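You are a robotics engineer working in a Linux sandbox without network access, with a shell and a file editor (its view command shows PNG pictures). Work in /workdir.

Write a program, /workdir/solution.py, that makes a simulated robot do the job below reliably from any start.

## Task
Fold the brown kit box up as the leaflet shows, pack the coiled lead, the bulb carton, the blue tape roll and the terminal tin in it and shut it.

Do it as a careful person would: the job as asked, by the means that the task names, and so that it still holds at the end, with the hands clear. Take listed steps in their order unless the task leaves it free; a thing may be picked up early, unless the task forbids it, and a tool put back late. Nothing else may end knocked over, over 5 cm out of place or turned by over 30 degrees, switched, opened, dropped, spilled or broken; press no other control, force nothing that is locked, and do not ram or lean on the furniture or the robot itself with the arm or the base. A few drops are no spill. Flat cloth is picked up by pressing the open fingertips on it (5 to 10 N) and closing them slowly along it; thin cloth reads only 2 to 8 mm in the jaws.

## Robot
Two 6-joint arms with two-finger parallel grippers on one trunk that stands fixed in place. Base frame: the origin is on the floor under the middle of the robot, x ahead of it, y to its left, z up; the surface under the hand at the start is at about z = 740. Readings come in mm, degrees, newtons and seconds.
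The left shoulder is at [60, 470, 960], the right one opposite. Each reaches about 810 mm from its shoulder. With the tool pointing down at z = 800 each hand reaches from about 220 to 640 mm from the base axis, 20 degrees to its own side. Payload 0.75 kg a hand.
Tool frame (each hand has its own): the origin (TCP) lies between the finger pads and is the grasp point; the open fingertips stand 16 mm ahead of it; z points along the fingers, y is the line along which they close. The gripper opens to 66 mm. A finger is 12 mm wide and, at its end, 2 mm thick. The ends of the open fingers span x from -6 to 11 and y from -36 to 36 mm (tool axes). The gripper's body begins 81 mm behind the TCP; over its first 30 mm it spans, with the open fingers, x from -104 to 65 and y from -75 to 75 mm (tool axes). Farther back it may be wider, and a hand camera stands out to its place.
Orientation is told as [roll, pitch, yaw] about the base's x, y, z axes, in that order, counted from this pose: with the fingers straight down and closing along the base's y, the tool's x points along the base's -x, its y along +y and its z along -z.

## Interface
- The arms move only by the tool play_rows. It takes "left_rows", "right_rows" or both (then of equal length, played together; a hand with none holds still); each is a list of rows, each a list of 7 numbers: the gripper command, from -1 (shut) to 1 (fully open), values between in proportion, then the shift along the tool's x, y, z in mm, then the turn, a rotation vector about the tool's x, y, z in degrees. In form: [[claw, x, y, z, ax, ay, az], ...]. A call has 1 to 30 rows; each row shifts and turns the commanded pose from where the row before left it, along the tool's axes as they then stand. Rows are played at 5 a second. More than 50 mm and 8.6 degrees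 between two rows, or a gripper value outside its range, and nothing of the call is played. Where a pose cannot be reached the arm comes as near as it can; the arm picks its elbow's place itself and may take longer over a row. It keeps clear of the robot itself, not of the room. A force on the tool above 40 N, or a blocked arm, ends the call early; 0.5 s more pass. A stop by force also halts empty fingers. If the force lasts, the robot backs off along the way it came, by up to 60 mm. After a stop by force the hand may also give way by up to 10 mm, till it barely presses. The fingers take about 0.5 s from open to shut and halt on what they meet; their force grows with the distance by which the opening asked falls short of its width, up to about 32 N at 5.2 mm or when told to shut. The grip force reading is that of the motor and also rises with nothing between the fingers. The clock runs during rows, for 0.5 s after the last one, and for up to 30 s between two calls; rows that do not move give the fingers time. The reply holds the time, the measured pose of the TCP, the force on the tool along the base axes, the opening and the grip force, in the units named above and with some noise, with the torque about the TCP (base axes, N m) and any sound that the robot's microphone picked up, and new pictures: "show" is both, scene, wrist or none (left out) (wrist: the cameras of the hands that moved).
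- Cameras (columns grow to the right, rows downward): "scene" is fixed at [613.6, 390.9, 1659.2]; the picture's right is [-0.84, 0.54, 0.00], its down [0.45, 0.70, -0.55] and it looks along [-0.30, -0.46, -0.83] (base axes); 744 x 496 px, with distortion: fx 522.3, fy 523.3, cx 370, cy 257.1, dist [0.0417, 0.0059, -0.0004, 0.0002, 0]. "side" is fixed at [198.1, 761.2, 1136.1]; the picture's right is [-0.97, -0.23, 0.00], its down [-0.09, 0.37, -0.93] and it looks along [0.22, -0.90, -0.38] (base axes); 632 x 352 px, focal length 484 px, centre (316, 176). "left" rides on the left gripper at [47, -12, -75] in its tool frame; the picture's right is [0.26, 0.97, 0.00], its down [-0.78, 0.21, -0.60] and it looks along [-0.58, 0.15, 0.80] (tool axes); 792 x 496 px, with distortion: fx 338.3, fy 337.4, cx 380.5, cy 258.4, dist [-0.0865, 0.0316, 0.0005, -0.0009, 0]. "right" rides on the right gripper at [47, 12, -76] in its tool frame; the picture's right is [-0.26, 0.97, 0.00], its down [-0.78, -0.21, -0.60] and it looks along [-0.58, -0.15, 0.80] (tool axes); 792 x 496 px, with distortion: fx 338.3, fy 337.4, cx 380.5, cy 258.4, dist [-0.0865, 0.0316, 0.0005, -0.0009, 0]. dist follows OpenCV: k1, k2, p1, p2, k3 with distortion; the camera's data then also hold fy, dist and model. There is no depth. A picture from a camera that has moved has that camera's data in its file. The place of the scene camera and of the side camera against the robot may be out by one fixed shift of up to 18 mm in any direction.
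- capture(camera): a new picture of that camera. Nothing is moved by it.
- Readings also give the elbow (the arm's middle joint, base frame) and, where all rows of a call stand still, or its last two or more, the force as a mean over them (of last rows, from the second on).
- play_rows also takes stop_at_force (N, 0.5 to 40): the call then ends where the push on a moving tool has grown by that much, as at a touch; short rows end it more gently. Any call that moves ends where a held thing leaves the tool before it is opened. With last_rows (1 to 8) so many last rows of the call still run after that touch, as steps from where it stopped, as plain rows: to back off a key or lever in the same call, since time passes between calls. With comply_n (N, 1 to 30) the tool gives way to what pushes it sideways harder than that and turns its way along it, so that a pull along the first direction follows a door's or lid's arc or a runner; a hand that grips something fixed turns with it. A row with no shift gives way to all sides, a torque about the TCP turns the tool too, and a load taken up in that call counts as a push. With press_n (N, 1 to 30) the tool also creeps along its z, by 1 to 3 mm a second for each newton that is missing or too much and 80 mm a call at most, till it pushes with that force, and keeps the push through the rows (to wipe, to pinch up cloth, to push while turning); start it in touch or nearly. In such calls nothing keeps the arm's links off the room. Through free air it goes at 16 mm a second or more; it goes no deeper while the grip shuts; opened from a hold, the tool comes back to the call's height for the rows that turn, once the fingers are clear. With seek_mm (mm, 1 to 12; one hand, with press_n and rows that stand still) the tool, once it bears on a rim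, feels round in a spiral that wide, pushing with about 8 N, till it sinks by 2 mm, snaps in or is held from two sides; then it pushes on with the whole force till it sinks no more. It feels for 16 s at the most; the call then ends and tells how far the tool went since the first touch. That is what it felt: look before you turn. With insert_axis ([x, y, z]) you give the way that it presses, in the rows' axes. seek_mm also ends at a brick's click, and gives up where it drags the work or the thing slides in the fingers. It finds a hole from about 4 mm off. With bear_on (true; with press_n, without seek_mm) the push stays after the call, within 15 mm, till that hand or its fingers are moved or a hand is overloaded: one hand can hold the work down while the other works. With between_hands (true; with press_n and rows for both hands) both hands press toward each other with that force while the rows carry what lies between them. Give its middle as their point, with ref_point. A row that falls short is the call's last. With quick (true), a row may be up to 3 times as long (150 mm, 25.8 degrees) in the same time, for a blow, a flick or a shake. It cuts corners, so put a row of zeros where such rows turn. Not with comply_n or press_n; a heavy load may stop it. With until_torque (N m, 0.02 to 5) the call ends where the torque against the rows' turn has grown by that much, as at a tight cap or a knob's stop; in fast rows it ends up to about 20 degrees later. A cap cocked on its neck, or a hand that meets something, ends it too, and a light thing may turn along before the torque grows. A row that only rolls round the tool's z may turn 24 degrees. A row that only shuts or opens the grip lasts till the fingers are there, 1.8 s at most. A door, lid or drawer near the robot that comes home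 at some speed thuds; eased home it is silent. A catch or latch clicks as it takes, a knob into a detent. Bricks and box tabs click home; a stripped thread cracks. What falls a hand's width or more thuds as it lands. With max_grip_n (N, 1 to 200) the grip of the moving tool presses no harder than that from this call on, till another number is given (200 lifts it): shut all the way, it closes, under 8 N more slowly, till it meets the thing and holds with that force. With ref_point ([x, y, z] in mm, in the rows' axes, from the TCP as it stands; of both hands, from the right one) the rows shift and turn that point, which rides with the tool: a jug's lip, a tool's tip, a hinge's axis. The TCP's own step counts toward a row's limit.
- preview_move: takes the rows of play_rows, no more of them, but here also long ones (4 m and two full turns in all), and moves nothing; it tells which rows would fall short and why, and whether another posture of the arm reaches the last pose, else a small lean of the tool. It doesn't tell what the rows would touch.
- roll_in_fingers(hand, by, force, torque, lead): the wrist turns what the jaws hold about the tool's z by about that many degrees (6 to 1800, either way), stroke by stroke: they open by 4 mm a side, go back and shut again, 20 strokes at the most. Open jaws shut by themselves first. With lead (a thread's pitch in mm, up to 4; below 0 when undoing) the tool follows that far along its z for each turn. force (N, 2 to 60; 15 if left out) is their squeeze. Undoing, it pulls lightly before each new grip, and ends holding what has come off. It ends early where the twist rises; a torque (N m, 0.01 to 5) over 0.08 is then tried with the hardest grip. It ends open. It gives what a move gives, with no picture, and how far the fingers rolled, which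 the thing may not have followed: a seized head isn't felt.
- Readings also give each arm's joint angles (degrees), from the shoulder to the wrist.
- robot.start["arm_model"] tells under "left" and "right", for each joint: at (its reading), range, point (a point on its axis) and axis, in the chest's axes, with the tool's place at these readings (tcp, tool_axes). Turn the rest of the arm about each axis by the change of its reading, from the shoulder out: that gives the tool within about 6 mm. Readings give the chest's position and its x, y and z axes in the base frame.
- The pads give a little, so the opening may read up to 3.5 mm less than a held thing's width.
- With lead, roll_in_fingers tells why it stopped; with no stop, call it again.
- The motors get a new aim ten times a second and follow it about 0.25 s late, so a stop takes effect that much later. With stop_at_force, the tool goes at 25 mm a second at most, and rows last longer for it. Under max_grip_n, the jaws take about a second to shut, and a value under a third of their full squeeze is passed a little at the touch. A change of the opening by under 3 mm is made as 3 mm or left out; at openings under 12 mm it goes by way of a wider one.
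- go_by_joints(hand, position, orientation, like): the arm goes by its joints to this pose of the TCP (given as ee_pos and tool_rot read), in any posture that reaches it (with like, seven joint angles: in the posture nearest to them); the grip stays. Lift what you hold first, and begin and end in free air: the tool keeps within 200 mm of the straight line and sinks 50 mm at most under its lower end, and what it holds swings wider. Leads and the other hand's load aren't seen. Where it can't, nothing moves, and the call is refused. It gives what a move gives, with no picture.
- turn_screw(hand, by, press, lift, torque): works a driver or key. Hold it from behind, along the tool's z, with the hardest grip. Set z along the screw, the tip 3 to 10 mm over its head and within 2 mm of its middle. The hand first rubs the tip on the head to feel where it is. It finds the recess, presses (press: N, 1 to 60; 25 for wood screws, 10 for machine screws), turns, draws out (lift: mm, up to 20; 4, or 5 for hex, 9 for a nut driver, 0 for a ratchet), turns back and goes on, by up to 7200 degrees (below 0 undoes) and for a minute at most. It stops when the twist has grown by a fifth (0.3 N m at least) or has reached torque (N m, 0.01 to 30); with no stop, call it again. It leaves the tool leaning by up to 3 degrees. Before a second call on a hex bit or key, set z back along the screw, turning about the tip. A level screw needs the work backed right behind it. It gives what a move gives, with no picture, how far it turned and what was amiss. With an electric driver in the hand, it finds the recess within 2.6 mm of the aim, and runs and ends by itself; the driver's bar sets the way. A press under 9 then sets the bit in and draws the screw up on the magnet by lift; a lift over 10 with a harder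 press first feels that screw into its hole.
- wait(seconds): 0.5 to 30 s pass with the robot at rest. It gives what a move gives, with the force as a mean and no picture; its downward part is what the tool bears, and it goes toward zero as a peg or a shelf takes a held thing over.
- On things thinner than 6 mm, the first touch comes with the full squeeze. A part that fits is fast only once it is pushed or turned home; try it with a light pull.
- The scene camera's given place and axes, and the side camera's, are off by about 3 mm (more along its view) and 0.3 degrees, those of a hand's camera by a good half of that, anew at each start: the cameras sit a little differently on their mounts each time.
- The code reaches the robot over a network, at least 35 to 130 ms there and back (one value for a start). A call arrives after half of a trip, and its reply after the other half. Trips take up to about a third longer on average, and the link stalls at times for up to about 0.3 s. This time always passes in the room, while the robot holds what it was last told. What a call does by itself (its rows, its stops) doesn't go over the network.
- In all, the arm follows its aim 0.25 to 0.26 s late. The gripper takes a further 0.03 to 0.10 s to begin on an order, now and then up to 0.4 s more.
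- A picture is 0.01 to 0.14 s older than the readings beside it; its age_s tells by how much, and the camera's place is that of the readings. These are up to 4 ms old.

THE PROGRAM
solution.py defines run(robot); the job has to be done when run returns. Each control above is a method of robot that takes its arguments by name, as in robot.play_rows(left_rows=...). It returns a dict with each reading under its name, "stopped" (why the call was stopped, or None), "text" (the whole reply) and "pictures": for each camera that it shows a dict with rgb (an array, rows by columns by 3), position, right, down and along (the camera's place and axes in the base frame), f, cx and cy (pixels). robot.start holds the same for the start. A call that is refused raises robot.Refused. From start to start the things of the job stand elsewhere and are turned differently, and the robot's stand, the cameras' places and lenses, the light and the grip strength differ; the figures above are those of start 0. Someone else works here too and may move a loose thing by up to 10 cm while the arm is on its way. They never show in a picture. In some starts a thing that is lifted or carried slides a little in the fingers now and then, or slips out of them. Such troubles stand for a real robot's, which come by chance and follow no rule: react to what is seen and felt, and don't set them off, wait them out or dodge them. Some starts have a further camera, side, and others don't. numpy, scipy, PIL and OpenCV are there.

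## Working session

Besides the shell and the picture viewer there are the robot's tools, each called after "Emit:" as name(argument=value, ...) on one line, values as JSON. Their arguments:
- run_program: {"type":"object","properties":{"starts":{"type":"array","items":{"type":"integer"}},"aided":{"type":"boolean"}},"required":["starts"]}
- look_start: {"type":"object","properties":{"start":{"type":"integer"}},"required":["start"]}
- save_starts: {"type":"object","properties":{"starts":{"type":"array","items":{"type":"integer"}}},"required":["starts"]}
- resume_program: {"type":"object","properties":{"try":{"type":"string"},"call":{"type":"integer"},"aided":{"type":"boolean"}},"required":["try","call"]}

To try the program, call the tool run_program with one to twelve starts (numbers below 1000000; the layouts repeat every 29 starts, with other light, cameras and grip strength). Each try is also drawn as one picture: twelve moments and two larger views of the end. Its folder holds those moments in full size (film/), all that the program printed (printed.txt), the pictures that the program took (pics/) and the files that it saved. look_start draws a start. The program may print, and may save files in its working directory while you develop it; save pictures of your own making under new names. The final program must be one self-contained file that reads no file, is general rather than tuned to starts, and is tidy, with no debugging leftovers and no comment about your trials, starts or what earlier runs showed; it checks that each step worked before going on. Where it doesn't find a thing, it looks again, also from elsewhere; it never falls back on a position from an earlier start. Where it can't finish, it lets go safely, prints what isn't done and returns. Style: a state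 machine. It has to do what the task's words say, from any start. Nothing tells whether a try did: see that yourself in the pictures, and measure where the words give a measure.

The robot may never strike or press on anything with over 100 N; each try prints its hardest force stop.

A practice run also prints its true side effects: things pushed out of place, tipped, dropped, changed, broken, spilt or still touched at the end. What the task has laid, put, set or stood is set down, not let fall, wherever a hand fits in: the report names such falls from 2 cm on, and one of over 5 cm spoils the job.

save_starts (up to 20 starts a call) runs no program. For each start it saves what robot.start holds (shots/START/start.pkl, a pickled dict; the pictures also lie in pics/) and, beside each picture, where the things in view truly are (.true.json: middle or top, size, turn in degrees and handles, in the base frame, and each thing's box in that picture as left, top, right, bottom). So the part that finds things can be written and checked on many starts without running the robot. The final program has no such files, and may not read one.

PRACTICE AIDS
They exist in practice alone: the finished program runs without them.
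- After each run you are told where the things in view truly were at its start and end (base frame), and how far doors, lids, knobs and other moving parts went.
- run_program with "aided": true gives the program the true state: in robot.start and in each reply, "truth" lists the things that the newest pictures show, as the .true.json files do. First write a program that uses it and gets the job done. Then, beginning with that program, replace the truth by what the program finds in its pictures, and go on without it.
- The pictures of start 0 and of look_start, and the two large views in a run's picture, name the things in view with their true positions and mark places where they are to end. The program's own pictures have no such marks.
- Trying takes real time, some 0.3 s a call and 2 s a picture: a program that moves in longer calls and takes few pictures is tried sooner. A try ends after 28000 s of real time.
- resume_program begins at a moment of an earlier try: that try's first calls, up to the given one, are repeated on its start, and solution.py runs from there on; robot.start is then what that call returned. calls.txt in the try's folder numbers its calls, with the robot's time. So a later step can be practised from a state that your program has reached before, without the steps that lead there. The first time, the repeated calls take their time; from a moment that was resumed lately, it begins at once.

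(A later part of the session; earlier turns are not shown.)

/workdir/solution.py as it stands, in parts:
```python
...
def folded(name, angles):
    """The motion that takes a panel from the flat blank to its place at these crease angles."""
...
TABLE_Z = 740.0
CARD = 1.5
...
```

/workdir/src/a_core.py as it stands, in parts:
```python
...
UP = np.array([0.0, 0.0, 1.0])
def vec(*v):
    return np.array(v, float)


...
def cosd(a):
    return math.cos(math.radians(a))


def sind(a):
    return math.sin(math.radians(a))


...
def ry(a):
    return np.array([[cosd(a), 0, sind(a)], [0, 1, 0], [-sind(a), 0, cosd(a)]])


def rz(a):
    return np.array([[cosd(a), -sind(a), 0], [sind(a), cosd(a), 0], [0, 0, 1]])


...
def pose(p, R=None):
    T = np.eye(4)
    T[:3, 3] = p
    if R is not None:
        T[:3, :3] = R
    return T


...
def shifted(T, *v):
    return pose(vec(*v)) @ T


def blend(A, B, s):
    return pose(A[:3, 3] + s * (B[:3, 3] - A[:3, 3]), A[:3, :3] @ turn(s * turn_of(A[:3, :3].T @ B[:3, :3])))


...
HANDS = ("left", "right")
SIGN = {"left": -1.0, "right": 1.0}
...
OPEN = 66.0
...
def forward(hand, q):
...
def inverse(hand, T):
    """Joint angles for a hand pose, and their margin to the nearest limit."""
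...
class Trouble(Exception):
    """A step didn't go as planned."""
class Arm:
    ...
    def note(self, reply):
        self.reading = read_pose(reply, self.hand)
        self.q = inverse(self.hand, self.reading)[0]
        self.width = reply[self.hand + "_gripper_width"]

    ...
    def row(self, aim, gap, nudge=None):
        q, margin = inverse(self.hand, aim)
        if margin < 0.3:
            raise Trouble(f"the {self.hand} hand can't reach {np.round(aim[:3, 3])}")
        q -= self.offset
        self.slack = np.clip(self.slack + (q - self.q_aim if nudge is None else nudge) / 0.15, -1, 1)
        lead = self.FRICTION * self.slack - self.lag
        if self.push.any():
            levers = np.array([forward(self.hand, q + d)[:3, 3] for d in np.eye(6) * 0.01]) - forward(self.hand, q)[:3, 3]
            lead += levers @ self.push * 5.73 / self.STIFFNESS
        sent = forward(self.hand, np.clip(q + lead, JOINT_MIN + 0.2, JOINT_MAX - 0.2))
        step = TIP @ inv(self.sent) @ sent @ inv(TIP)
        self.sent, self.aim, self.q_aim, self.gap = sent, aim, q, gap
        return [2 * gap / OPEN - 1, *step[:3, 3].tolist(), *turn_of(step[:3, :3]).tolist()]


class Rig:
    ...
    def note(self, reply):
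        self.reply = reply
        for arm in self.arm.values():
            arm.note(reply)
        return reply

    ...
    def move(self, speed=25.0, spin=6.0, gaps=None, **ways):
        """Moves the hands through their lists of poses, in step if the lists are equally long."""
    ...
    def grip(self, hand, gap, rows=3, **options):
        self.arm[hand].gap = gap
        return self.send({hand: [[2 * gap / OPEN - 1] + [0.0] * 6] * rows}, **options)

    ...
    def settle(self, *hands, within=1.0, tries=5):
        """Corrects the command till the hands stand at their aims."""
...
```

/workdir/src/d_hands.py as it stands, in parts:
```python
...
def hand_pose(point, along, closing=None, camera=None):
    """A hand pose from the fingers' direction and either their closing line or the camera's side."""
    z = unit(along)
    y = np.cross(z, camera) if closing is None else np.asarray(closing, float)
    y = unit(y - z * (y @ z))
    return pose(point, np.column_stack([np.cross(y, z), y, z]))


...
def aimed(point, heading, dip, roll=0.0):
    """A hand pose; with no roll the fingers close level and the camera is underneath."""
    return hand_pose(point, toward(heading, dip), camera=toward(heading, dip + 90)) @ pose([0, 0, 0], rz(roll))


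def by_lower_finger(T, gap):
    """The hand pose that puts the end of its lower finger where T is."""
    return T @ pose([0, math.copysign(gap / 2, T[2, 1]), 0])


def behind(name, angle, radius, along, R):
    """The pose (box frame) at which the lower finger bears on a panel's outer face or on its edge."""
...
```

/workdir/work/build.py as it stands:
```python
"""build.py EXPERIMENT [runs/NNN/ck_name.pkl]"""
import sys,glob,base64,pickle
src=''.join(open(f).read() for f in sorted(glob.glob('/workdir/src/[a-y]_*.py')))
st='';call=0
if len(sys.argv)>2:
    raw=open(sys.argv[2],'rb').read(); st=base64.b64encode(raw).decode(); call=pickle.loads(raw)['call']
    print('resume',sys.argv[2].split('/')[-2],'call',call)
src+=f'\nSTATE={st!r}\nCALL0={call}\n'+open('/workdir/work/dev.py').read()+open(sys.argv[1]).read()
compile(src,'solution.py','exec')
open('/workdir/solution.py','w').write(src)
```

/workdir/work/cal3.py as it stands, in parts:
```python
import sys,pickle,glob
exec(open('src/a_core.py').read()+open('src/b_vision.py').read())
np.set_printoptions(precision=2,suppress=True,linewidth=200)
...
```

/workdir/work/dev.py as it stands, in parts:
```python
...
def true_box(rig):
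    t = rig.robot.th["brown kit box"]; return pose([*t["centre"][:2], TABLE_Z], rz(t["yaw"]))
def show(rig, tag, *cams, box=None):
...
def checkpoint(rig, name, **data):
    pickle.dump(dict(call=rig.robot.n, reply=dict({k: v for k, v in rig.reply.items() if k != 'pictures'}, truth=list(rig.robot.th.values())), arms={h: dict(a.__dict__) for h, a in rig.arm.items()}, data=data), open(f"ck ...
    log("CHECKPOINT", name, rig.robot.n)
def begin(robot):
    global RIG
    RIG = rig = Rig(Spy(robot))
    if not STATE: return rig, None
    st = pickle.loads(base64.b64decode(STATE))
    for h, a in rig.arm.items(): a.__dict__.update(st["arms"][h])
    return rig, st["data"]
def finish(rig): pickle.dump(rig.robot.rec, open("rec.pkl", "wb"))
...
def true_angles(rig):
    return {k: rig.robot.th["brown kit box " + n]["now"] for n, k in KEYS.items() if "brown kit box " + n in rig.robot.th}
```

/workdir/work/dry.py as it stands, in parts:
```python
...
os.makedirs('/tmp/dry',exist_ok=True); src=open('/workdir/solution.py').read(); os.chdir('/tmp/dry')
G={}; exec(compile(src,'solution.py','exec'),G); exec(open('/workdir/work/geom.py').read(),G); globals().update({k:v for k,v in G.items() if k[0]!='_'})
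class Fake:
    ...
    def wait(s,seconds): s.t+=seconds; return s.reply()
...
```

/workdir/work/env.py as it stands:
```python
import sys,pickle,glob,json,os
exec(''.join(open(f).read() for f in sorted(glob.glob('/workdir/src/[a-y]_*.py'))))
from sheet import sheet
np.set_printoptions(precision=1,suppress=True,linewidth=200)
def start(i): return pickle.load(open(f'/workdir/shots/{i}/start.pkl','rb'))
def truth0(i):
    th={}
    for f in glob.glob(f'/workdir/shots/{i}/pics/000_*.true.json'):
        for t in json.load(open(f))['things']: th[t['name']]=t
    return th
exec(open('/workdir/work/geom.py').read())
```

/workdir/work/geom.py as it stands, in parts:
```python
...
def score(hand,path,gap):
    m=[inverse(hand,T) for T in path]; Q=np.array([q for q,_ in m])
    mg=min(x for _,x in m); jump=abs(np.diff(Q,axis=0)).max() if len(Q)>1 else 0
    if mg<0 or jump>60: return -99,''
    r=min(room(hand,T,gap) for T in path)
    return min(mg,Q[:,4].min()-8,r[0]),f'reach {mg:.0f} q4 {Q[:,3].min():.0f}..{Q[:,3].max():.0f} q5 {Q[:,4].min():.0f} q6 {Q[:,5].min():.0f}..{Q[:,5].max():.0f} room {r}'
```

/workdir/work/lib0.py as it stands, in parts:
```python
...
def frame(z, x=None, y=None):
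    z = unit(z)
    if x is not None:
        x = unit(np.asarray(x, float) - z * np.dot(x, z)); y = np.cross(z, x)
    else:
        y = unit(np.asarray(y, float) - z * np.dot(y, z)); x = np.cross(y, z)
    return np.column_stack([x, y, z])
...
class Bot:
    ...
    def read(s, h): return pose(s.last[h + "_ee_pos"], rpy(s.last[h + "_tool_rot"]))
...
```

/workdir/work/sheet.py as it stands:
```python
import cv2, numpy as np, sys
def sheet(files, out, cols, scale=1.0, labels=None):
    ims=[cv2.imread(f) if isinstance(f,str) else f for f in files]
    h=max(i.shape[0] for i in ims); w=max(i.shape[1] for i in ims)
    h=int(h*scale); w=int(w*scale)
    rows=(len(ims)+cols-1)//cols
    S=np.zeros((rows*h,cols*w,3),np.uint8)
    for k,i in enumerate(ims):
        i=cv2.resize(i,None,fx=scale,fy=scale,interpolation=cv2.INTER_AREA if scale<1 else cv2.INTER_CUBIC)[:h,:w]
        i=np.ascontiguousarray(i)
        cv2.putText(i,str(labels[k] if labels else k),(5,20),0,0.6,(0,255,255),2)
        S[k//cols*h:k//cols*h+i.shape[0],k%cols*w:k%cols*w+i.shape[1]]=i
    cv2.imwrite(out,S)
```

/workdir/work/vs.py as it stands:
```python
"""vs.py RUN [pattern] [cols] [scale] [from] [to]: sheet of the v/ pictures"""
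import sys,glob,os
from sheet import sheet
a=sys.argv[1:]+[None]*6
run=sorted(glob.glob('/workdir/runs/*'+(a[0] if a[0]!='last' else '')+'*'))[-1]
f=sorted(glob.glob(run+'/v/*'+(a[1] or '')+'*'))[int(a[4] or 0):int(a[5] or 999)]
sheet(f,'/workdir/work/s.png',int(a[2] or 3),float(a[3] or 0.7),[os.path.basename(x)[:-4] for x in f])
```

```bash
cd /workdir; python3 - <<'EOF'
s=open('src/a_core.py').read()
s=s.replace('''        q -= self.offset
        self.slack''','''        q -= self.offset
        if abs(q - self.q_aim).max() > 90:
            raise Trouble(f"the {self.hand} wrist would have to flip at {np.round(aim[:3, 3])}")
        self.slack''')
open('src/a_core.py','w').write(s)
s=open('src/d_hands.py').read()
s+='''

def swing(hand, A, B):
    """A straight way from A to B on which the hand turns as its joints would take it."""
    a, b = inverse(hand, A)[0], inverse(hand, B)[0]
    steps = np.linspace(0, 1, 2 + int(abs(b - a).max() / 12))[1:]
    return [pose(blend(A, B, s)[:3, 3], forward(hand, a + s * (b - a))[:3, :3]) for s in steps]


def raised(T, height):
    """T, but at least this high above the table."""
    return shifted(T, 0, 0, max(0.0, TABLE_Z + height - T[2, 3]))
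'''
open('src/d_hands.py','w').write(s)
EOF
cat > src/u_job.py <<'EOF'


# ---------------------------------------------------------------- the job

F, B = HANDS  # the left hand works at the box's front, the right one at its lid
FAR, NEAR = -1, 1


def place(x, y, yaw=180.0):
    return pose([x, y, TABLE_Z], rz(yaw))


class Job:
    def __init__(self, rig):
        self.rig, self.arm = rig, rig.arm
        self.box, self.angles = None, {}

    # ------------------------------------------------------------ moves

    def go(self, hand, T, gap, height=110):
        """Up, across and down to T."""
        start = raised(self.arm[hand].aim, height)
        self.rig.move(**{hand: start})
        self.rig.move(gaps={hand: gap}, **{hand: swing(hand, start, raised(T, height)) + [T]})

    def home(self, hand):
        s = SIGN[hand]
        self.go(hand, aimed([320, -190 * s, TABLE_Z + 190], 55 * s, 88), OPEN)

    def hold(self, hand, point, heading, dip=60, force=10, above=15):
        """Presses the card to the table with two fingertips."""
        T = self.box @ aimed([*point, CARD], heading, dip)
        self.go(hand, shifted(T, 0, 0, above), 24)
        self.rig.settle(hand, within=1.5)
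        self.rig.move(speed=6, **{hand: T})
        self.arm[hand].push = -UP * force
        self.rig.move(**{hand: [T, T]})

    def let_up(self, hand):
        self.arm[hand].push = np.zeros(3)
        self.rig.move(speed=8, **{hand: shifted(self.arm[hand].aim, 0, 0, 20)})

    def hook_way(self, name, R, along, radius, top):
        angles = [a for a in range(10, top + 1, 5) if behind(name, a, radius, along, R)[2, 3] > 1]
        return [self.box @ by_lower_finger(behind(name, a, radius, along, R), OPEN) for a in angles]

    def slip_under(self, hand, T):
        self.rig.move(speed=8, **{hand: T})
        self.rig.settle(hand)

    def fold_over(self, hand, way, seconds):
        self.rig.move(speed=8, **{hand: way})
        self.note("folded")
        self.rig.robot.wait(seconds=seconds)
        self.note("held")
        self.rig.move(speed=10, **{hand: way[:-13:-1] + [shifted(way[-12], 0, 0, 40)]})

    def take_wall(self, hand, along, dip=50):
        """Pinches the far side wall; gives the hand's pose in the wall's own frame."""
        wall = ("side", FAR)
        lean = dip * SIGN[hand]
        grasp = hand_pose([-118, along, CARD / 2], [sind(dip), -SIGN[hand] * cosd(dip), 0], camera=[1, 0, 0])
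        T = self.box @ folded(wall, self.angles) @ grasp
        self.go(hand, T @ pose([0, 0, -40]), 44)
        self.rig.move(speed=10, **{hand: T})
        self.rig.settle(hand)
        self.rig.grip(hand, 0)
        return grasp

    # ------------------------------------------------------------ folding

    def far_side(self):
        way = self.hook_way(("side", FAR), aimed([0, 0, 0], 55, 42, -90)[:3, :3], -30, 36, 150)
        outside = self.box[:3, :3] @ vec(-45, -10, 10)
        press = self.box @ aimed([103, 60, 8], -45, 60, -90)
        self.go(F, shifted(way[0], *outside), OPEN)
        self.go(B, press, 0)
        self.rig.settle(F, B)
        self.rig.move(speed=2, right=[shifted(press, 0, 0, -11)] * 2)
        self.note("seesaw", F)
        self.slip_under(F, way[0])
        self.rig.move(speed=3, right=shifted(press, 0, 0, 5))
        self.note("rests", F)
        self.hold(B, (25, 40), -90, above=30)
        self.note("pressed", F)
        self.fold_over(F, way, 10)
        self.let_up(B)
        self.home(F)
        self.look()

    def near_side(self):
        wall = ("side", FAR)
        grasp = self.take_wall(B, 50)
        self.note("wall", B)
        rest = self.angles[wall]
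        self.box = place(435, 0)
        self.rig.move(speed=10, right=shifted(self.box @ folded(wall, self.angles) @ grasp, 0, 0, 3))
        self.note("carried")
        self.look()
        way = self.hook_way(("side", NEAR), aimed([0, 0, 0], 135, 39, -90)[:3, :3], -30, 36, 150)
        outside = self.box[:3, :3] @ vec(30, -30, 10)
        level = self.box @ folded(wall, {wall: rest}) @ grasp
        self.rig.move(speed=8, right=shifted(self.box @ folded(wall, {wall: rest - 14}) @ grasp, 0, 0, 40))
        self.go(F, shifted(way[0], *outside), OPEN)
        self.note("lifted", F, "side")
        self.slip_under(F, way[0])
        self.rig.move(speed=5, right=self.box @ folded(wall, {wall: rest - 8}) @ grasp)
        self.rig.grip(B, 44)
        self.note("rests", F)
        self.hold(B, (-25, 40), -90, above=25)
        self.note("pressed", F)
        self.fold_over(F, way, 10)
        self.let_up(B)
        self.home(F)
        self.look()
EOF
cat >> work/dev.py <<'EOF'
def _note(self, tag, *cams): show(self.rig, tag, *cams, box=self.box)
def _look(self):
    if not DRY: self.box = true_box(self.rig); self.angles = true_angles(self.rig)
    elif not self.angles.get(("side", -1)): self.angles[("side", -1)] = 83
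    show(self.rig, "look")
Job.note, Job.true_look = _note, _look
if not hasattr(Job, "look"): Job.look = _look
DRY = False
def begin_job(robot):
    rig, d = begin(robot); job = Job(rig)
    if d: job.__dict__.update(d)
    return job
def save(job, name): checkpoint(job.rig, name, **{k: v for k, v in job.__dict__.items() if k not in ("rig", "arm")})
EOF
sed -i "s/^G={}; exec(compile(src,'solution.py','exec'),G);/G={}; exec(compile(src,'solution.py','exec'),G); G['DRY']=True;/" work/dry.py
cat > work/e14.py <<'EOF'
def run(robot):
    job = begin_job(robot)
    job.rig.move(left=job.arm[F].aim @ pose([0, 0, -40]))
    job.home(F)
    job.far_side(); save(job, "far")
    job.near_side(); save(job, "near")
    finish(job.rig)
EOF
python3 work/build.py work/e14.py runs/012_start5/ck_ready.pkl; python3 -c "
import pickle; d=pickle.load(open('/workdir/runs/012_start5/ck_ready.pkl','rb')); print(d.keys(), d['data'])"
```

```text
resume 012_start5 call 50
dict_keys(['call', 'arms', 'data']) {'box': array([[-9.98629535e-01,  5.23359562e-02,  0.00000000e+00,
         3.14000000e+02],
       [-5.23359562e-02, -9.98629535e-01,  0.00000000e+00,
         1.00000000e+01],
       [ 0.00000000e+00,  0.00000000e+00,  1.00000000e+00,
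         7.40000000e+02],
       [ 0.00000000e+00,  0.00000000e+00,  0.00000000e+00,
         1.00000000e+00]])}
```

```bash
cd /workdir; python3 - <<'EOF'
import pickle,os
d=pickle.load(open('runs/012_start5/ck_ready.pkl','rb'))
print(os.listdir('runs/012_start5'))
rec=pickle.load(open('runs/012_start5/rec.pkl','rb'))
d['reply']=[r for n,k,kw,r in rec if n<=50 and 'left_ee_pos' in r][-1]
pickle.dump(d,open('runs/012_start5/ck_ready.pkl','wb'))
EOF
python3 work/build.py work/e14.py runs/012_start5/ck_ready.pkl; ALL=1 W=60 python3 work/dry.py /workdir/runs/012_start5/ck_ready.pkl
```

```text
['film', 'dev.txt', 'calls.txt', 'ck_up.pkl', 'solution.py', 'ck_ready.pkl', 'rec.pkl', 'v', 'printed.txt', 'pics', 'film.png']
resume 012_start5 call 50
   DRY {'r.dummy~plat': -0.2}
[65] seesaw: box [314.0, 10.0, 741.0] -177.0 tilt 0 | WT=0? 
[73] rests: box [314.0, 10.0, 741.0] -177.0 tilt 0 | WT=0? R
[84] pressed: box [314.0, 10.0, 741.0] -177.0 tilt 0 | WT=0?
[85] folded: box [314.0, 10.0, 741.0] -177.0 tilt 0 | WT=0 R
[86] held: box [314.0, 10.0, 741.0] -177.0 tilt 0 | WT=0 RW=
[90] look: box [314.0, 10.0, 741.0] -177.0 tilt 0 | WT=0 RW=
CHECKPOINT far 90
[100] wall: box [314.0, 10.0, 741.0] -177.0 tilt 0 | WT=0? R
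[101] carried: box [314.0, 10.0, 741.0] -177.0 tilt 0 | WT=0
[101] look: box [314.0, 10.0, 741.0] -177.0 tilt 0 | WT=0 RW
Traceback (most recent call last):
  File "/workdir/work/dry.py", line 31, in <module>
    try: G['run'](Fake(st))
         ~~~~~~~~^^^^^^^^^^
  File "solution.py", line 715, in run
    job.near_side(); save(job, "near")
    ~~~~~~~~~~~~~^^
  File "solution.py", line 627, in near_side
    self.rig.move(speed=8, right=shifted(self.box @ folded(wall, {wall: rest - 14}) @ grasp, 0, 0, 40))
    ~~~~~~~~~~~~~^^^^^^^^^^^^^^^^^^^^^^^^^^^^^^^^^^^^^^^^^^^^^^^^^^^^^^^^^^^^^^^^^^^^^^^^^^^^^^^^^^^^^^
  File "solution.py", line 220, in move
    rows[h] += [self.arm[h].row(blend(w[k], w[k + 1], (i + 1) / n), gap) for i in range(n)]
                ~~~~~~~~~~~~~~~^^^^^^^^^^^^^^^^^^^^^^^^^^^^^^^^^^^^^^^^^
  File "solution.py", line 170, in row
    raise Trouble(f"the {self.hand} hand can't reach {np.round(aim[:3, 3])}")
Trouble: the right hand can't reach [533. -50. 810.]
```

```bash
cd /workdir; sed -i 's/aimed(\[103, 60, 8\], -45, 60, -90)/aimed([103, 60, 8], -45, 60, 90)/; s/place(435, 0)/place(430, -30)/; s/def take_wall(self, hand, along, dip=50)/def take_wall(self, hand, along, dip=46)/' src/u_job.py; python3 work/build.py work/e14.py runs/012_start5/ck_ready.pkl; ALL=1 W=60 python3 work/dry.py /workdir/runs/012_start5/ck_ready.pkl 2>&1 | cut -c1-150 | tail -22
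```

```text
resume 012_start5 call 50
[64] seesaw: box [314.0, 10.0, 741.0] -177.0 tilt 0 | WT=0? 
[72] rests: box [314.0, 10.0, 741.0] -177.0 tilt 0 | WT=0? R
[82] pressed: box [314.0, 10.0, 741.0] -177.0 tilt 0 | WT=0?
[83] folded: box [314.0, 10.0, 741.0] -177.0 tilt 0 | WT=0 R
[84] held: box [314.0, 10.0, 741.0] -177.0 tilt 0 | WT=0 RW=
[88] look: box [314.0, 10.0, 741.0] -177.0 tilt 0 | WT=0 RW=
CHECKPOINT far 88
[98] wall: box [314.0, 10.0, 741.0] -177.0 tilt 0 | WT=0? RW
[99] carried: box [314.0, 10.0, 741.0] -177.0 tilt 0 | WT=0 
[99] look: box [314.0, 10.0, 741.0] -177.0 tilt 0 | WT=0 RW=
   DRY {'l.rail~plat': 3.7}
[105] lifted: box [314.0, 10.0, 741.0] -177.0 tilt 0 | WT=0?
[114] rests: box [314.0, 10.0, 741.0] -177.0 tilt 0 | WT=0? 
[124] pressed: box [314.0, 10.0, 741.0] -177.0 tilt 0 | WT=0
[125] folded: box [314.0, 10.0, 741.0] -177.0 tilt 0 | WT=0 
[126] held: box [314.0, 10.0, 741.0] -177.0 tilt 0 | WT=0 RW
[131] look: box [314.0, 10.0, 741.0] -177.0 tilt 0 | WT=0 RW
CHECKPOINT near 131
```

Emit:
resume_program(try="012_start5", call=50, aided=true)

```text
start 5: the program crashed; ended at 156 s after 39 calls; force stops 0; side effects: none; picture: runs/018_start5/film.png
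truly, at the start (base frame, mm): brown kit box middle [413.0, 9.0, 741.0], turned 179.0 degrees; coiled lead middle [277.0, 240.0, 750.0], turned 178.0 degrees; brown kit box inside top [413.0, 8.0, 742.0], turned 179.0 degrees; bulb carton middle [526.0, 295.0, 754.0], turned -119.0 degrees; blue tape roll middle [604.0, 184.0, 749.0], turned 116.0 degrees; terminal tin middle [328.0, -432.0, 750.0], turned 172.0 degrees; brown kit box right back ear middle [299.0, -101.0, 741.0], turned to 0.0 degrees (shut 90.0, open 0.0); brown kit box back wall middle [411.0, -103.0, 741.0], turned to -0.0 degrees (shut 90.0, open 0.0); brown kit box inner wall middle [416.0, 179.0, 741.0], turned to -0.0 degrees (shut 90.0, open 0.0); brown kit box right side middle [300.0, 11.0, 741.0], turned to -0.0 degrees (shut 90.0, open 0.0); brown kit box right lid wing middle [306.0, -212.0, 741.0], turned to 0.0 degrees (shut 90.0, open 0.0); brown kit box wall top middle [415.0, 150.0, 741.0], turned to -0.0 degrees (shut 90.0, open 0.0); brown kit box lid middle [409.0, -210.0, 741.0], turned to 0.0 degrees (shut 90.0, open 0.0); brown kit box front wall middle [415.0, 121.0, 741.0], turned to -0.0 degrees (shut 90.0, open 0.0); brown kit box left front ear middle [527.0, 119.0, 741.0], turned to -0.0 degrees (shut 90.0, open 0.0); brown kit box left back ear middle [524.0, -104.0, 741.0], turned to 0.0 degrees (shut 90.0, open 0.0)
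truly, at the end (base frame, mm): brown kit box middle [269.0, 1.0, 741.0], turned -176.0 degrees; coiled lead middle [277.0, 240.0, 750.0], turned 178.0 degrees; brown kit box inside top [269.0, -1.0, 743.0], turned -176.0 degrees; bulb carton middle [526.0, 295.0, 754.0], turned -119.0 degrees; blue tape roll middle [604.0, 184.0, 749.0], turned 116.0 degrees; terminal tin middle [328.0, -432.0, 750.0], turned 172.0 degrees; brown kit box back wall middle [276.0, -111.0, 741.0], turned to 0.0 degrees (shut 90.0, open 0.0); brown kit box left side middle [381.0, 8.0, 741.0], turned to 0.1 degrees (shut 90.0, open 0.0); brown kit box left back ear middle [388.0, -103.0, 741.0], turned to 0.0 degrees (shut 90.0, open 0.0); brown kit box right side middle [156.0, -7.0, 741.0], turned to -1.3 degrees (shut 90.0, open 0.0); brown kit box front wall middle [261.0, 112.0, 741.0], turned to -0.0 degrees (shut 90.0, open 0.0); brown kit box inner wall middle [258.0, 170.0, 741.0], turned to 0.0 degrees (shut 90.0, open 0.0); brown kit box left front ear middle [373.0, 120.0, 741.0], turned to 0.0 degrees (shut 90.0, open 0.0); brown kit box wall top middle [259.0, 141.0, 741.0], turned to 0.1 degrees (shut 90.0, open 0.0); brown kit box lid middle [283.0, -218.0, 741.0], turned to 0.0 degrees (shut 90.0, open 0.0); brown kit box right front ear middle [149.0, 105.0, 741.0], turned to 0.0 degrees (shut 90.0, open 0.0)
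truly, parts that move: brown kit box right back ear turns from 90 (shut) to 0 (open) degrees: 0 at the start, 0 to 0 on the way, 0 at the end; brown kit box back wall turns from 90 (shut) to 0 (open) degrees: -0 at the start, -0 to 0.1 on the way, 0 at the end; brown kit box inner wall turns from 90 (shut) to 0 (open) degrees: -0 at the start, -0 to -0 on the way, 0 at the end; brown kit box right side turns from 90 (shut) to 0 (open) degrees: -0 at the start, -2 to -0 on the way, -1.3 at the end; brown kit box right lid wing turns from 90 (shut) to 0 (open) degrees: 0 at the start, 0 to 0.1 on the way, 0.1 at the end; brown kit box wall top turns from 90 (shut) to 0 (open) degrees: -0 at the start, -0 to 0.1 on the way, 0.1 at the end; brown kit box lid turns from 90 (shut) to 0 (open) degrees: 0 at the start, -0.1 to 0 on the way, 0 at the end; brown kit box front wall turns from 90 (shut) to 0 (open) degrees: -0 at the start, -0 to -0 on the way, -0 at the end
Traceback (most recent call last):
  File "solution.py", line 715, in run
    job.near_side(); save(job, "near")
    ~~~~~~~~~~~~~^^
  File "solution.py", line 617, in near_side
    grasp = self.take_wall(B, 50)
  File "solution.py", line 588, in take_wall
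    self.go(hand, T @ pose([0, 0, -40]), 44)
    ~~~~~~~^^^^^^^^^^^^^^^^^^^^^^^^^^^^^^^^^
  File "solution.py", line 548, in go
    self.rig.move(gaps={hand: gap}, **{hand: swing(hand, start, raised(T, height)) + [T]})
    ~~~~~~~~~~~~~^^^^^^^^^^^^^^^^^^^^^^^^^^^^^^^^^^^^^^^^^^^^^^^^^^^^^^^^^^^^^^^^^^^^^^^^^
  File "solution.py", line 220, in move
    rows[h] += [self.arm[h].row(blend(w[k], w[k + 1], (i + 1) / n), gap) for i in range(n)]
                ~~~~~~~~~~~~~~~^^^^^^^^^^^^^^^^^^^^^^^^^^^^^^^^^^^^^^^^^
  File "solution.py", line 170, in row
    raise Trouble(f"the {self.hand} hand can't reach {np.round(aim[:3, 3])}")
<run_path>.Trouble: the right hand can't reach [412. -64. 850.]
```

```bash
cd /workdir; cat > work/last.sh <<'EOF'
#!/bin/bash
d=$(ls -d /workdir/runs/* | tail -1); echo $d; cut -c1-${2:-200} $d/dev.txt | tail -${1:-60}; tail -3 $d/printed.txt | cut -c1-200
EOF
chmod +x work/last.sh; work/last.sh; cd work; python3 vs.py last "" 3 0.6
```

```text
/workdir/runs/018_start5
[64] seesaw: box [313.0, 12.0, 761.0] -177.0 tilt 15 | RS=-2 RFE=0 WT=0? RW=0
       L at [-158.4  -22.2   36. ] miss [ 0.8 -0.3 -0.9] F [11.3 -7.  -4.4] w 66.0 R at [103.6  61.5  -3.3] miss [ 0.6  1.5 -0.3] F [-3.4 -5.7  4.4] w 0.0
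[72] rests: box [269.0, 1.0, 741.0] -176.0 tilt 0 | LS=-0 RS=-1 WT=0? RW=0
       L at [-116.4  -14.3   26.3] miss [-2.2 -2.4 -0.6] F [-0.9 -0.5 -3.9] w 66.0 R at [106.2  62.9  11.7] miss [ 3.2  2.9 -1.3] F [ 3.3  5.7 -5.8] w 0.0
[82] pressed: box [269.0, 1.0, 741.0] -176.0 tilt 0 | LS=0 RS=-1 WT=0 LW=0? RW=0?
       L at [-118.6  -13.1   29.7] miss [-4.3 -1.2  2.8] F [ 0.9 -0.5 -3.1] w 66.0 R at [23.5 37.6  3.8] miss [-1.5 -2.4  2.3] F [-1.4 -3.3 12.3] w 24.0
[83] folded: box [269.0, 1.0, 741.0] -176.0 tilt 0 | LS=0 RS=-1 WT=0 BW=0 LW=0? RW=0?
       L at [-45.2 -18.3  43.2] miss [-1.3 -6.4 -2.7] F [ 6.2 -4.4 -2.5] w 66.0 R at [23.4 37.5  3.8] miss [-1.6 -2.5  2.3] F [-1.  -2.7 13.8] w 24.0
[84] held: box [269.0, 1.0, 741.0] -176.0 tilt 0 | LS=0 RS=-1 WT=0 BW=0 LID=-0 LW=0? RW=0?
       L at [-45.2 -18.3  43.2] miss [-1.3 -6.4 -2.7] F [ 6.2 -4.4 -2.5] w 66.0 R at [23.4 37.5  3.8] miss [-1.6 -2.5  2.3] F [-1.  -2.7 13.8] w 24.0
[88] look: box [269.0, 1.0, 741.0] -176.0 tilt 0 | LS=0 RS=-1 WT=0 LW=0? RW=0?
CHECKPOINT far 88
  File "solution.py", line 170, in row
    raise Trouble(f"the {self.hand} hand can't reach {np.round(aim[:3, 3])}")
<run_path>.Trouble: the right hand can't reach [412. -64. 850.]
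```

View /workdir/work/s.png

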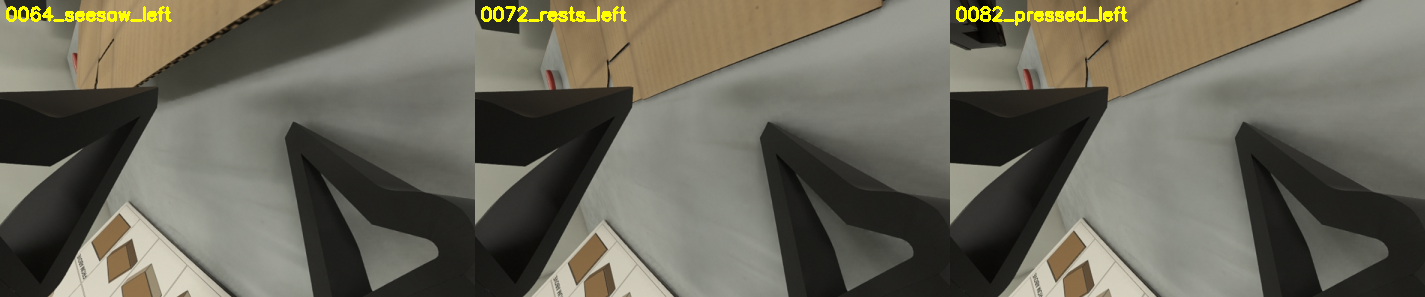

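```bash
cd /workdir/work; cat > t.py <<'EOF'
from env import *
import itertools
def scan(hand,name,extra,s,point,hd0,bxs,bys,inws,a0,a1,air,n=6,ears=(10,)):
    out=[]
    for bx,by,inw,cam,e in itertools.product(bxs,bys,inws,(90,-90),ears):
        box=pose([bx,by,740],rz(180))
        G=aimed([*point,0.75],hd0+s*inw,0,cam)
        part=extra or name
        P=[box@folded(part,{name:a,extra:e})@G for a in np.linspace(a0,a1,3)]
        A=box@air@folded(part,{extra:e})@G
        sc,t=score(hand,[A@pose([0,0,-45]),A],66); sc2,t2=score(hand,[A]+P,2)
        out.append((round(min(sc,sc2)),bx,by,inw,cam,e,t2,'| air',t[-26:]))
    print(name,hand)
    for o in sorted(out,reverse=True)[:n]: print('  ',*o)
seesaw=pose([77,0,0],ry(19))@pose([-77,0,0])
scan('left',("side",-1),("ear",-1,-1),-1,(-116,-116),90,(315,),(0,40),(20,30,40),58,90,seesaw,4)
scan('left',("side",1),("ear",1,-1),1,(116,-116),90,(400,420,440),(0,-40),(15,25,35),58,90,pose([0,0,75]),10)
scan('left',("side",1),("ear",1,-1),1,(116,-116),90,(400,420,440),(0,-40),(15,25,35),58,90,pose([0,0,110]),6)
hov=folded('back',{'back':18})
scan('right',("wing",-1),None,1,(-108,262),-90,(385,410),(0,60),(20,30,40),60,90,hov)
scan('right',("wing",1),None,-1,(108,262),-90,(385,410,435),(0,60),(20,30,40),60,90,hov)
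EOF
python3 t.py
```

```text
('side', -1) left
   17 315 40 30 -90 10 reach 17 q4 71..111 q5 51 q6 -158..-61 room (21, 'cam~table') | air 59 room (23, 'rail~table')
   17 315 0 30 -90 10 reach 17 q4 74..115 q5 48 q6 -156..-58 room (21, 'cam~table') | air 57 room (23, 'rail~table')
   15 315 40 40 90 10 reach 15 q4 63..103 q5 39 q6 32..125 room (17, 'dummy~table') | air 27 room (24, 'rail~table')
   14 315 40 40 -90 10 reach 14 q4 63..102 q5 39 q6 -146..-53 room (27, 'rail~table') | air 51 room (27, 'rail~table')
('side', 1) left
   -99 440 0 35 90 10  | air 
   -99 440 0 35 -90 10  | air 
   -99 440 0 25 90 10  | air 6 room (-19, 'dummy~plat')
   -99 440 0 25 -90 10  | air .-94 room (6, 'body~plat')
   -99 440 0 15 90 10  | air 90 room (-8, 'dummy~plat')
   -99 440 0 15 -90 10  | air 90 room (22, 'rail~table')
   -99 440 -40 35 90 10  | air 
   -99 440 -40 35 -90 10  | air 
   -99 440 -40 25 90 10  | air 7 room (-19, 'dummy~plat')
   -99 440 -40 25 -90 10  | air .-93 room (6, 'body~plat')
('side', 1) left
   -99 440 0 35 90 10  | air 
   -99 440 0 35 -90 10  | air 
   -99 440 0 25 90 10  | air .88 room (9, 'dummy~plat')
   -99 440 0 25 -90 10  | air -92 room (32, 'body~plat')
   -99 440 0 15 90 10  | air 94 room (15, 'dummy~plat')
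   -99 440 0 15 -90 10  | air .-86 room (48, 'cam~plat')
('wing', -1) right
   -99 410 60 40 90 10  | air 
   -99 410 60 40 -90 10  | air 
   -99 410 60 30 90 10  | air 
   -99 410 60 30 -90 10  | air 
   -99 410 60 20 90 10  | air 9 room (-38, 'dummy~leaf')
   -99 410 60 20 -90 10  | air 149 room (8, 'rail~table')
('wing', 1) right
   -99 435 60 40 90 10  | air 03 room (-12, 'body~plat')
   -99 435 60 40 -90 10  | air 
   -99 435 60 30 90 10  | air -104 room (5, 'body~plat')
   -99 435 60 30 -90 10  | air 6 room (-21, 'dummy~plat')
   -99 435 60 20 90 10  | air -99 room (8, 'rail~table')
   -99 435 60 20 -90 10  | air 0 room (-18, 'dummy~plat')
```

```bash
cd /workdir/work; python3 - <<'EOF'
s=open('geom.py').read()
s=s.replace('''    m=[inverse(hand,T) for T in path]; Q=np.array([q for q,_ in m])
    mg=min(x for _,x in m); jump''','''    dense=[path[0]]+[blend(a,b,t) for a,b in zip(path,path[1:]) for t in np.linspace(0,1,7)[1:]]
    m=[inverse(hand,T) for T in dense]; Q=np.array([q for q,_ in m])
    mg=min(x for _,x in m); jump''').replace("return -99,''","return -99,f'reach {mg:.0f} q4 {Q[0,3]:.0f}>{Q[-1,3]:.0f} q5 {Q[:,4].min():.0f} q6 {Q[0,5]:.0f}>{Q[-1,5]:.0f}'")
open('geom.py','w').write(s)
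EOF
python3 t.py | tail -n +6
```

```text
('side', 1) left
   -22 440 0 25 -90 10 reach 17 q4 94..158 q5 56 q6 -94..26 room (-22, 'dummy~table') | air .-94 room (6, 'body~plat')
   -22 440 -40 25 -90 10 reach 11 q4 97..164 q5 52 q6 -93..29 room (-22, 'dummy~table') | air .-93 room (6, 'body~plat')
   -22 420 0 25 -90 10 reach 14 q4 97..161 q5 56 q6 -95..22 room (-22, 'dummy~table') | air .-95 room (2, 'body~plat')
   -22 420 -40 25 -90 10 reach 8 q4 100..167 q5 53 q6 -93..26 room (-22, 'dummy~table') | air .-93 room (2, 'body~plat')
   -22 400 0 25 -90 10 reach 10 q4 100..165 q5 57 q6 -96..19 room (-22, 'dummy~table') | air -96 room (-4, 'body~plat')
   -22 400 -40 25 -90 10 reach 4 q4 103..171 q5 54 q6 -94..22 room (-22, 'dummy~table') | air -94 room (-4, 'body~plat')
   -46 440 0 15 -90 10 reach 20 q4 98..140 q5 67 q6 -90..20 room (-46, 'dummy~table') | air 90 room (22, 'rail~table')
   -46 440 -40 15 -90 10 reach 19 q4 102..146 q5 64 q6 -87..22 room (-46, 'dummy~table') | air 87 room (22, 'rail~table')
   -46 420 0 15 -90 10 reach 21 q4 100..143 q5 68 q6 -92..16 room (-46, 'dummy~table') | air 92 room (22, 'rail~table')
   -46 420 -40 15 -90 10 reach 20 q4 105..149 q5 65 q6 -89..19 room (-46, 'dummy~table') | air 89 room (22, 'rail~table')
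('side', 1) left
   -22 440 0 25 -90 10 reach 18 q4 94..157 q5 56 q6 -92..26 room (-22, 'dummy~table') | air -92 room (32, 'body~plat')
   -22 440 -40 25 -90 10 reach 12 q4 97..163 q5 52 q6 -91..29 room (-22, 'dummy~table') | air -91 room (32, 'body~plat')
   -22 420 0 25 -90 10 reach 14 q4 97..161 q5 56 q6 -93..22 room (-22, 'dummy~table') | air -93 room (27, 'body~plat')
   -22 420 -40 25 -90 10 reach 8 q4 100..167 q5 53 q6 -92..26 room (-22, 'dummy~table') | air -92 room (27, 'body~plat')
   -22 400 0 25 -90 10 reach 10 q4 100..165 q5 57 q6 -94..19 room (-22, 'dummy~table') | air -94 room (22, 'body~plat')
   -22 400 -40 25 -90 10 reach 4 q4 103..171 q5 54 q6 -93..22 room (-22, 'dummy~table') | air -93 room (22, 'body~plat')
('wing', -1) right
   -5 385 0 20 90 10 reach 10 q4 65..81 q5 72 q6 -151..-39 room (-1, 'cam~table') | air 37 room (-5, 'dummy~leaf')
   -13 385 60 20 90 10 reach 9 q4 70..88 q5 68 q6 -149..-36 room (-1, 'cam~table') | air 4 room (-13, 'dummy~leaf')
   -23 410 0 20 90 10 reach 6 q4 66..80 q5 73 q6 -146..-34 room (-22, 'dummy~leaf') | air 1 room (-23, 'dummy~leaf')
   -23 385 60 30 -90 10 reach 3 q4 63..82 q5 59 q6 37..150 room (-23, 'dummy~table') | air 153 room (5, 'rail~table')
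   -23 385 0 30 -90 10 reach 5 q4 59..76 q5 63 q6 35..146 room (-23, 'dummy~table') | air 150 room (5, 'rail~table')
   -38 410 60 20 90 10 reach 5 q4 69..86 q5 69 q6 -145..-31 room (-22, 'dummy~leaf') | air 9 room (-38, 'dummy~leaf')
('wing', 1) right
   -12 435 60 40 90 10 reach 2 q4 91..173 q5 45 q6 -103..26 room (-12, 'body~plat') | air 03 room (-12, 'body~plat')
   -12 435 0 40 90 10 reach 20 q4 83..155 q5 48 q6 -111..23 room (-12, 'body~plat') | air 11 room (-12, 'body~plat')
   -19 410 0 40 90 10 reach 15 q4 87..160 q5 48 q6 -112..18 room (-19, 'body~plat') | air 12 room (-19, 'body~plat')
   -21 385 0 40 90 10 reach 9 q4 91..166 q5 49 q6 -110..13 room (-21, 'body~plat') | air 10 room (-21, 'body~plat')
   -23 435 60 30 90 10 reach 22 q4 97..153 q5 57 q6 -104..16 room (-23, 'dummy~table') | air -104 room (5, 'body~plat')
   -23 435 0 30 90 10 reach 25 q4 86..136 q5 59 q6 -110..14 room (-23, 'dummy~table') | air -110 room (5, 'body~plat')
```

```bash
cd /workdir/work; cat > t.py <<'EOF'
from env import *
import itertools
def scan(hand,name,s,point,hd0,out_dir,bxs,bys,inws,a0s,a1,n=8):
    out=[]
    for bx,by,inw,cam,a0 in itertools.product(bxs,bys,inws,(90,-90),a0s):
        box=pose([bx,by,740],rz(180))
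        G=aimed([*point,0.75],hd0+s*inw,0,cam)
        P=[box@folded(name,{name:a})@G for a in np.linspace(a0,a1,3)]
        A=shifted(P[0],*(box[:3,:3]@out_dir*22))
        sc,t=score(hand,[A,P[0]],66); sc2,t2=score(hand,P,2)
        out.append((round(min(sc,sc2)),bx,by,inw,cam,a0,t2,'| open',t[-26:]))
    print(name,hand)
    for o in sorted(out,reverse=True)[:n]: print('  ',*o)
scan('left',("side",1),1,(120,-30),90,vec(1,0,0),(415,430),(0,-40),(50,65,80,95),(46,54),100,12)
scan('left',"front",1,(0,-176),90,vec(0,-1,0),(400,430),(0,-40),(0,20),(30,),85,4)
scan('right',"flap",-1,(0,327),-90,vec(0,1,0),(400,430),(0,-40),(0,20),(45,),100,4)
EOF
python3 t.py
```

```text
('side', 1) left
   -6 430 0 95 90 54 reach 14 q4 -46..5 q5 54 q6 -37..14 room (16, 'rail~plat') | open .17 room (-6, 'rail~plat')
   -6 430 -40 95 90 54 reach 2 q4 -43..6 q5 60 q6 -34..9 room (16, 'rail~plat') | open .12 room (-6, 'rail~plat')
   -9 430 0 95 90 46 reach 14 q4 -56..5 q5 54 q6 -37..25 room (6, 'rail~plat') | open .27 room (-9, 'rail~plat')
   -9 430 -40 95 90 46 reach 2 q4 -52..6 q5 60 q6 -34..19 room (6, 'rail~plat') | open .21 room (-9, 'rail~plat')
   -10 430 0 80 90 54 reach 24 q4 -61..16 q5 32 q6 -46..28 room (12, 'rail~plat') | open 31 room (-10, 'rail~plat')
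   -10 430 0 65 90 54 reach 6 q4 -105..34 q5 9 q6 -63..68 room (12, 'rail~plat') | open 70 room (-10, 'rail~plat')
   -10 430 0 65 90 46 reach 7 q4 -114..34 q5 10 q6 -63..77 room (3, 'rail~plat') | open 78 room (-10, 'rail~plat')
   -10 430 -40 80 90 54 reach 17 q4 -54..15 q5 37 q6 -41..21 room (12, 'rail~plat') | open 24 room (-10, 'rail~plat')
   -10 430 -40 65 90 54 reach 11 q4 -89..32 q5 14 q6 -57..53 room (12, 'rail~plat') | open 56 room (-10, 'rail~plat')
   -10 430 -40 65 90 46 reach 11 q4 -103..32 q5 14 q6 -57..66 room (3, 'rail~plat') | open 67 room (-10, 'rail~plat')
   -11 430 0 80 90 46 reach 24 q4 -75..16 q5 32 q6 -46..42 room (2, 'rail~plat') | open 44 room (-11, 'rail~plat')
   -11 430 -40 80 90 46 reach 17 q4 -68..15 q5 37 q6 -41..34 room (2, 'rail~plat') | open 36 room (-11, 'rail~plat')
front left
   25 430 0 0 -90 30 reach 30 q4 4..88 q5 41 q6 -54..42 room (25, 'rail~table') | open 54 room (25, 'rail~table')
   25 400 0 0 -90 30 reach 33 q4 4..92 q5 38 q6 -59..44 room (25, 'rail~table') | open 59 room (25, 'rail~table')
   25 400 -40 0 -90 30 reach 29 q4 4..96 q5 37 q6 -56..48 room (25, 'rail~table') | open 56 room (25, 'rail~table')
   24 430 -40 0 -90 30 reach 24 q4 4..91 q5 40 q6 -51..46 room (25, 'rail~table') | open 51 room (25, 'rail~table')
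flap right
   28 430 0 0 90 45 reach 35 q4 -11..63 q5 39 q6 -50..37 room (28, 'rail~table') | open 50 room (28, 'rail~table')
   28 430 -40 0 90 45 reach 35 q4 -12..59 q5 40 q6 -52..33 room (28, 'rail~table') | open 52 room (28, 'rail~table')
   28 400 0 0 90 45 reach 33 q4 -11..66 q5 36 q6 -55..39 room (28, 'rail~table') | open 55 room (28, 'rail~table')
   28 400 -40 0 90 45 reach 34 q4 -12..61 q5 37 q6 -57..35 room (28, 'rail~table') | open 57 room (28, 'rail~table')
```

```bash
cd /workdir/work; python3 - <<'EOF'
s=open('t.py').read()
s=s[:s.index("scan('left',(\"side\",1)")].replace("A=shifted(P[0],*(box[:3,:3]@out_dir*22))","A=shifted(P[0],*(box[:3,:3]@out_dir*13-UP*6))")
s+='''
scan('left',("side",-1),-1,(-120,-30),90,vec(-1,0,0),(315,),(0,40),(40,50,60),(52,60),100,6)
scan('left',("side",1),1,(120,-30),90,vec(1,0,0),(435,445),(0,),(75,90),(54,60),100,6)
scan('right',("wing",-1),1,(-110,240),-90,vec(-1,0,0),(385,400,415),(0,),(35,45,55),(55,65),100,8)
scan('right',("wing",1),-1,(110,240),-90,vec(1,0,0),(385,400,415,430),(0,),(35,45,55,70,90),(55,65),100,12)
'''
open('t.py','w').write(s)
EOF
python3 t.py
```

```text
('side', -1) left
   16 315 40 40 -90 60 reach 18 q4 67..102 q5 34 q6 -149..-89 room (32, 'rail~table') | open 88 room (26, 'rail~table')
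   15 315 40 50 90 60 reach 18 q4 55..83 q5 24 q6 51..101 room (30, 'dummy~table') | open 2 room (24, 'dummy~table')
   15 315 40 50 -90 60 reach 17 q4 55..81 q5 24 q6 -126..-77 room (43, 'rail~table') | open 76 room (37, 'rail~table')
   13 315 40 60 90 60 reach 16 q4 42..47 q5 21 q6 90..112 room (45, 'rail~table') | open 13 room (39, 'rail~table')
   13 315 0 40 -90 60 reach 15 q4 68..101 q5 30 q6 -143..-84 room (32, 'rail~table') | open 82 room (26, 'rail~table')
   12 315 40 60 -90 60 reach 15 q4 41..44 q5 21 q6 -87..-67 room (52, 'rail~table') | open 66 room (46, 'rail~table')
('side', 1) left
   16 445 0 90 90 60 reach 16 q4 -40..8 q5 47 q6 -40..5 room (38, 'rail~plat') | open ..8 room (25, 'rail~plat')
   16 445 0 90 90 54 reach 16 q4 -49..8 q5 47 q6 -40..16 room (29, 'rail~plat') | open .18 room (16, 'rail~plat')
   16 445 0 75 90 60 reach 21 q4 -53..21 q5 24 q6 -51..17 room (36, 'rail~plat') | open .21 room (23, 'rail~plat')
   15 435 0 90 90 60 reach 17 q4 -40..8 q5 47 q6 -39..7 room (28, 'rail~plat') | open ..9 room (15, 'rail~plat')
   13 445 0 75 90 54 reach 21 q4 -70..21 q5 24 q6 -51..34 room (26, 'rail~plat') | open .38 room (13, 'rail~plat')
   13 435 0 75 90 60 reach 21 q4 -54..21 q5 24 q6 -50..19 room (26, 'rail~plat') | open .23 room (13, 'rail~plat')
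('wing', -1) right
   18 385 0 55 90 65 reach 20 q4 41..64 q5 34 q6 -131..-89 room (52, 'rail~table') | open -88 room (41, 'rail~leaf')
   18 385 0 55 -90 65 reach 20 q4 41..65 q5 35 q6 47..90 room (40, 'dummy~table') | open 1 room (34, 'dummy~table')
   17 385 0 45 90 65 reach 20 q4 51..77 q5 43 q6 -146..-97 room (41, 'rail~table') | open 96 room (35, 'rail~table')
   16 385 0 35 90 65 reach 19 q4 61..84 q5 53 q6 -156..-106 room (24, 'cam~table') | open 104 room (20, 'cam~table')
   15 400 0 55 90 65 reach 18 q4 41..62 q5 36 q6 -128..-87 room (39, 'rail~leaf') | open -86 room (26, 'rail~leaf')
   15 400 0 55 -90 65 reach 18 q4 41..62 q5 36 q6 50..92 room (40, 'dummy~table') | open .93 room (31, 'rail~leaf')
   15 400 0 45 90 65 reach 18 q4 51..74 q5 44 q6 -143..-95 room (41, 'rail~table') | open -94 room (30, 'rail~leaf')
   14 400 0 35 90 65 reach 17 q4 61..82 q5 54 q6 -153..-104 room (24, 'cam~table') | open 102 room (20, 'cam~table')
('wing', 1) right
   20 430 0 55 90 65 reach 25 q4 58..139 q5 28 q6 -27..63 room (40, 'dummy~table') | open -27 room (32, 'rail~plat')
   17 415 0 55 90 65 reach 25 q4 60..143 q5 28 q6 -30..61 room (30, 'rail~plat') | open -30 room (17, 'rail~plat')
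   15 430 0 90 -90 65 reach 20 q4 -58..7 q5 23 q6 -59..15 room (38, 'rail~plat') | open .21 room (25, 'rail~plat')
   13 430 0 55 90 55 reach 16 q4 58..159 q5 28 q6 -49..63 room (24, 'rail~table') | open 49 room (18, 'rail~table')
   10 430 0 90 -90 55 reach 20 q4 -87..7 q5 23 q6 -59..49 room (23, 'rail~plat') | open .53 room (10, 'rail~plat')
   10 430 0 45 90 65 reach 32 q4 71..128 q5 41 q6 -26..47 room (16, 'dummy~table') | open 6 room (10, 'dummy~table')
   10 415 0 90 -90 65 reach 20 q4 -59..8 q5 23 q6 -59..19 room (23, 'rail~plat') | open .24 room (10, 'rail~plat')
   10 415 0 45 90 65 reach 29 q4 73..131 q5 41 q6 -29..44 room (16, 'dummy~table') | open 9 room (10, 'dummy~table')
   6 400 0 45 90 65 reach 26 q4 75..134 q5 41 q6 -32..42 room (16, 'dummy~table') | open .-32 room (6, 'rail~plat')
   4 430 0 45 90 55 reach 28 q4 71..142 q5 41 q6 -46..47 room (10, 'dummy~table') | open 46 room (4, 'dummy~table')
   4 415 0 55 90 55 reach 13 q4 60..162 q5 28 q6 -50..61 room (17, 'rail~plat') | open .-50 room (4, 'rail~plat')
   4 415 0 45 90 55 reach 25 q4 73..145 q5 41 q6 -47..44 room (10, 'dummy~table') | open 47 room (4, 'dummy~table')
```

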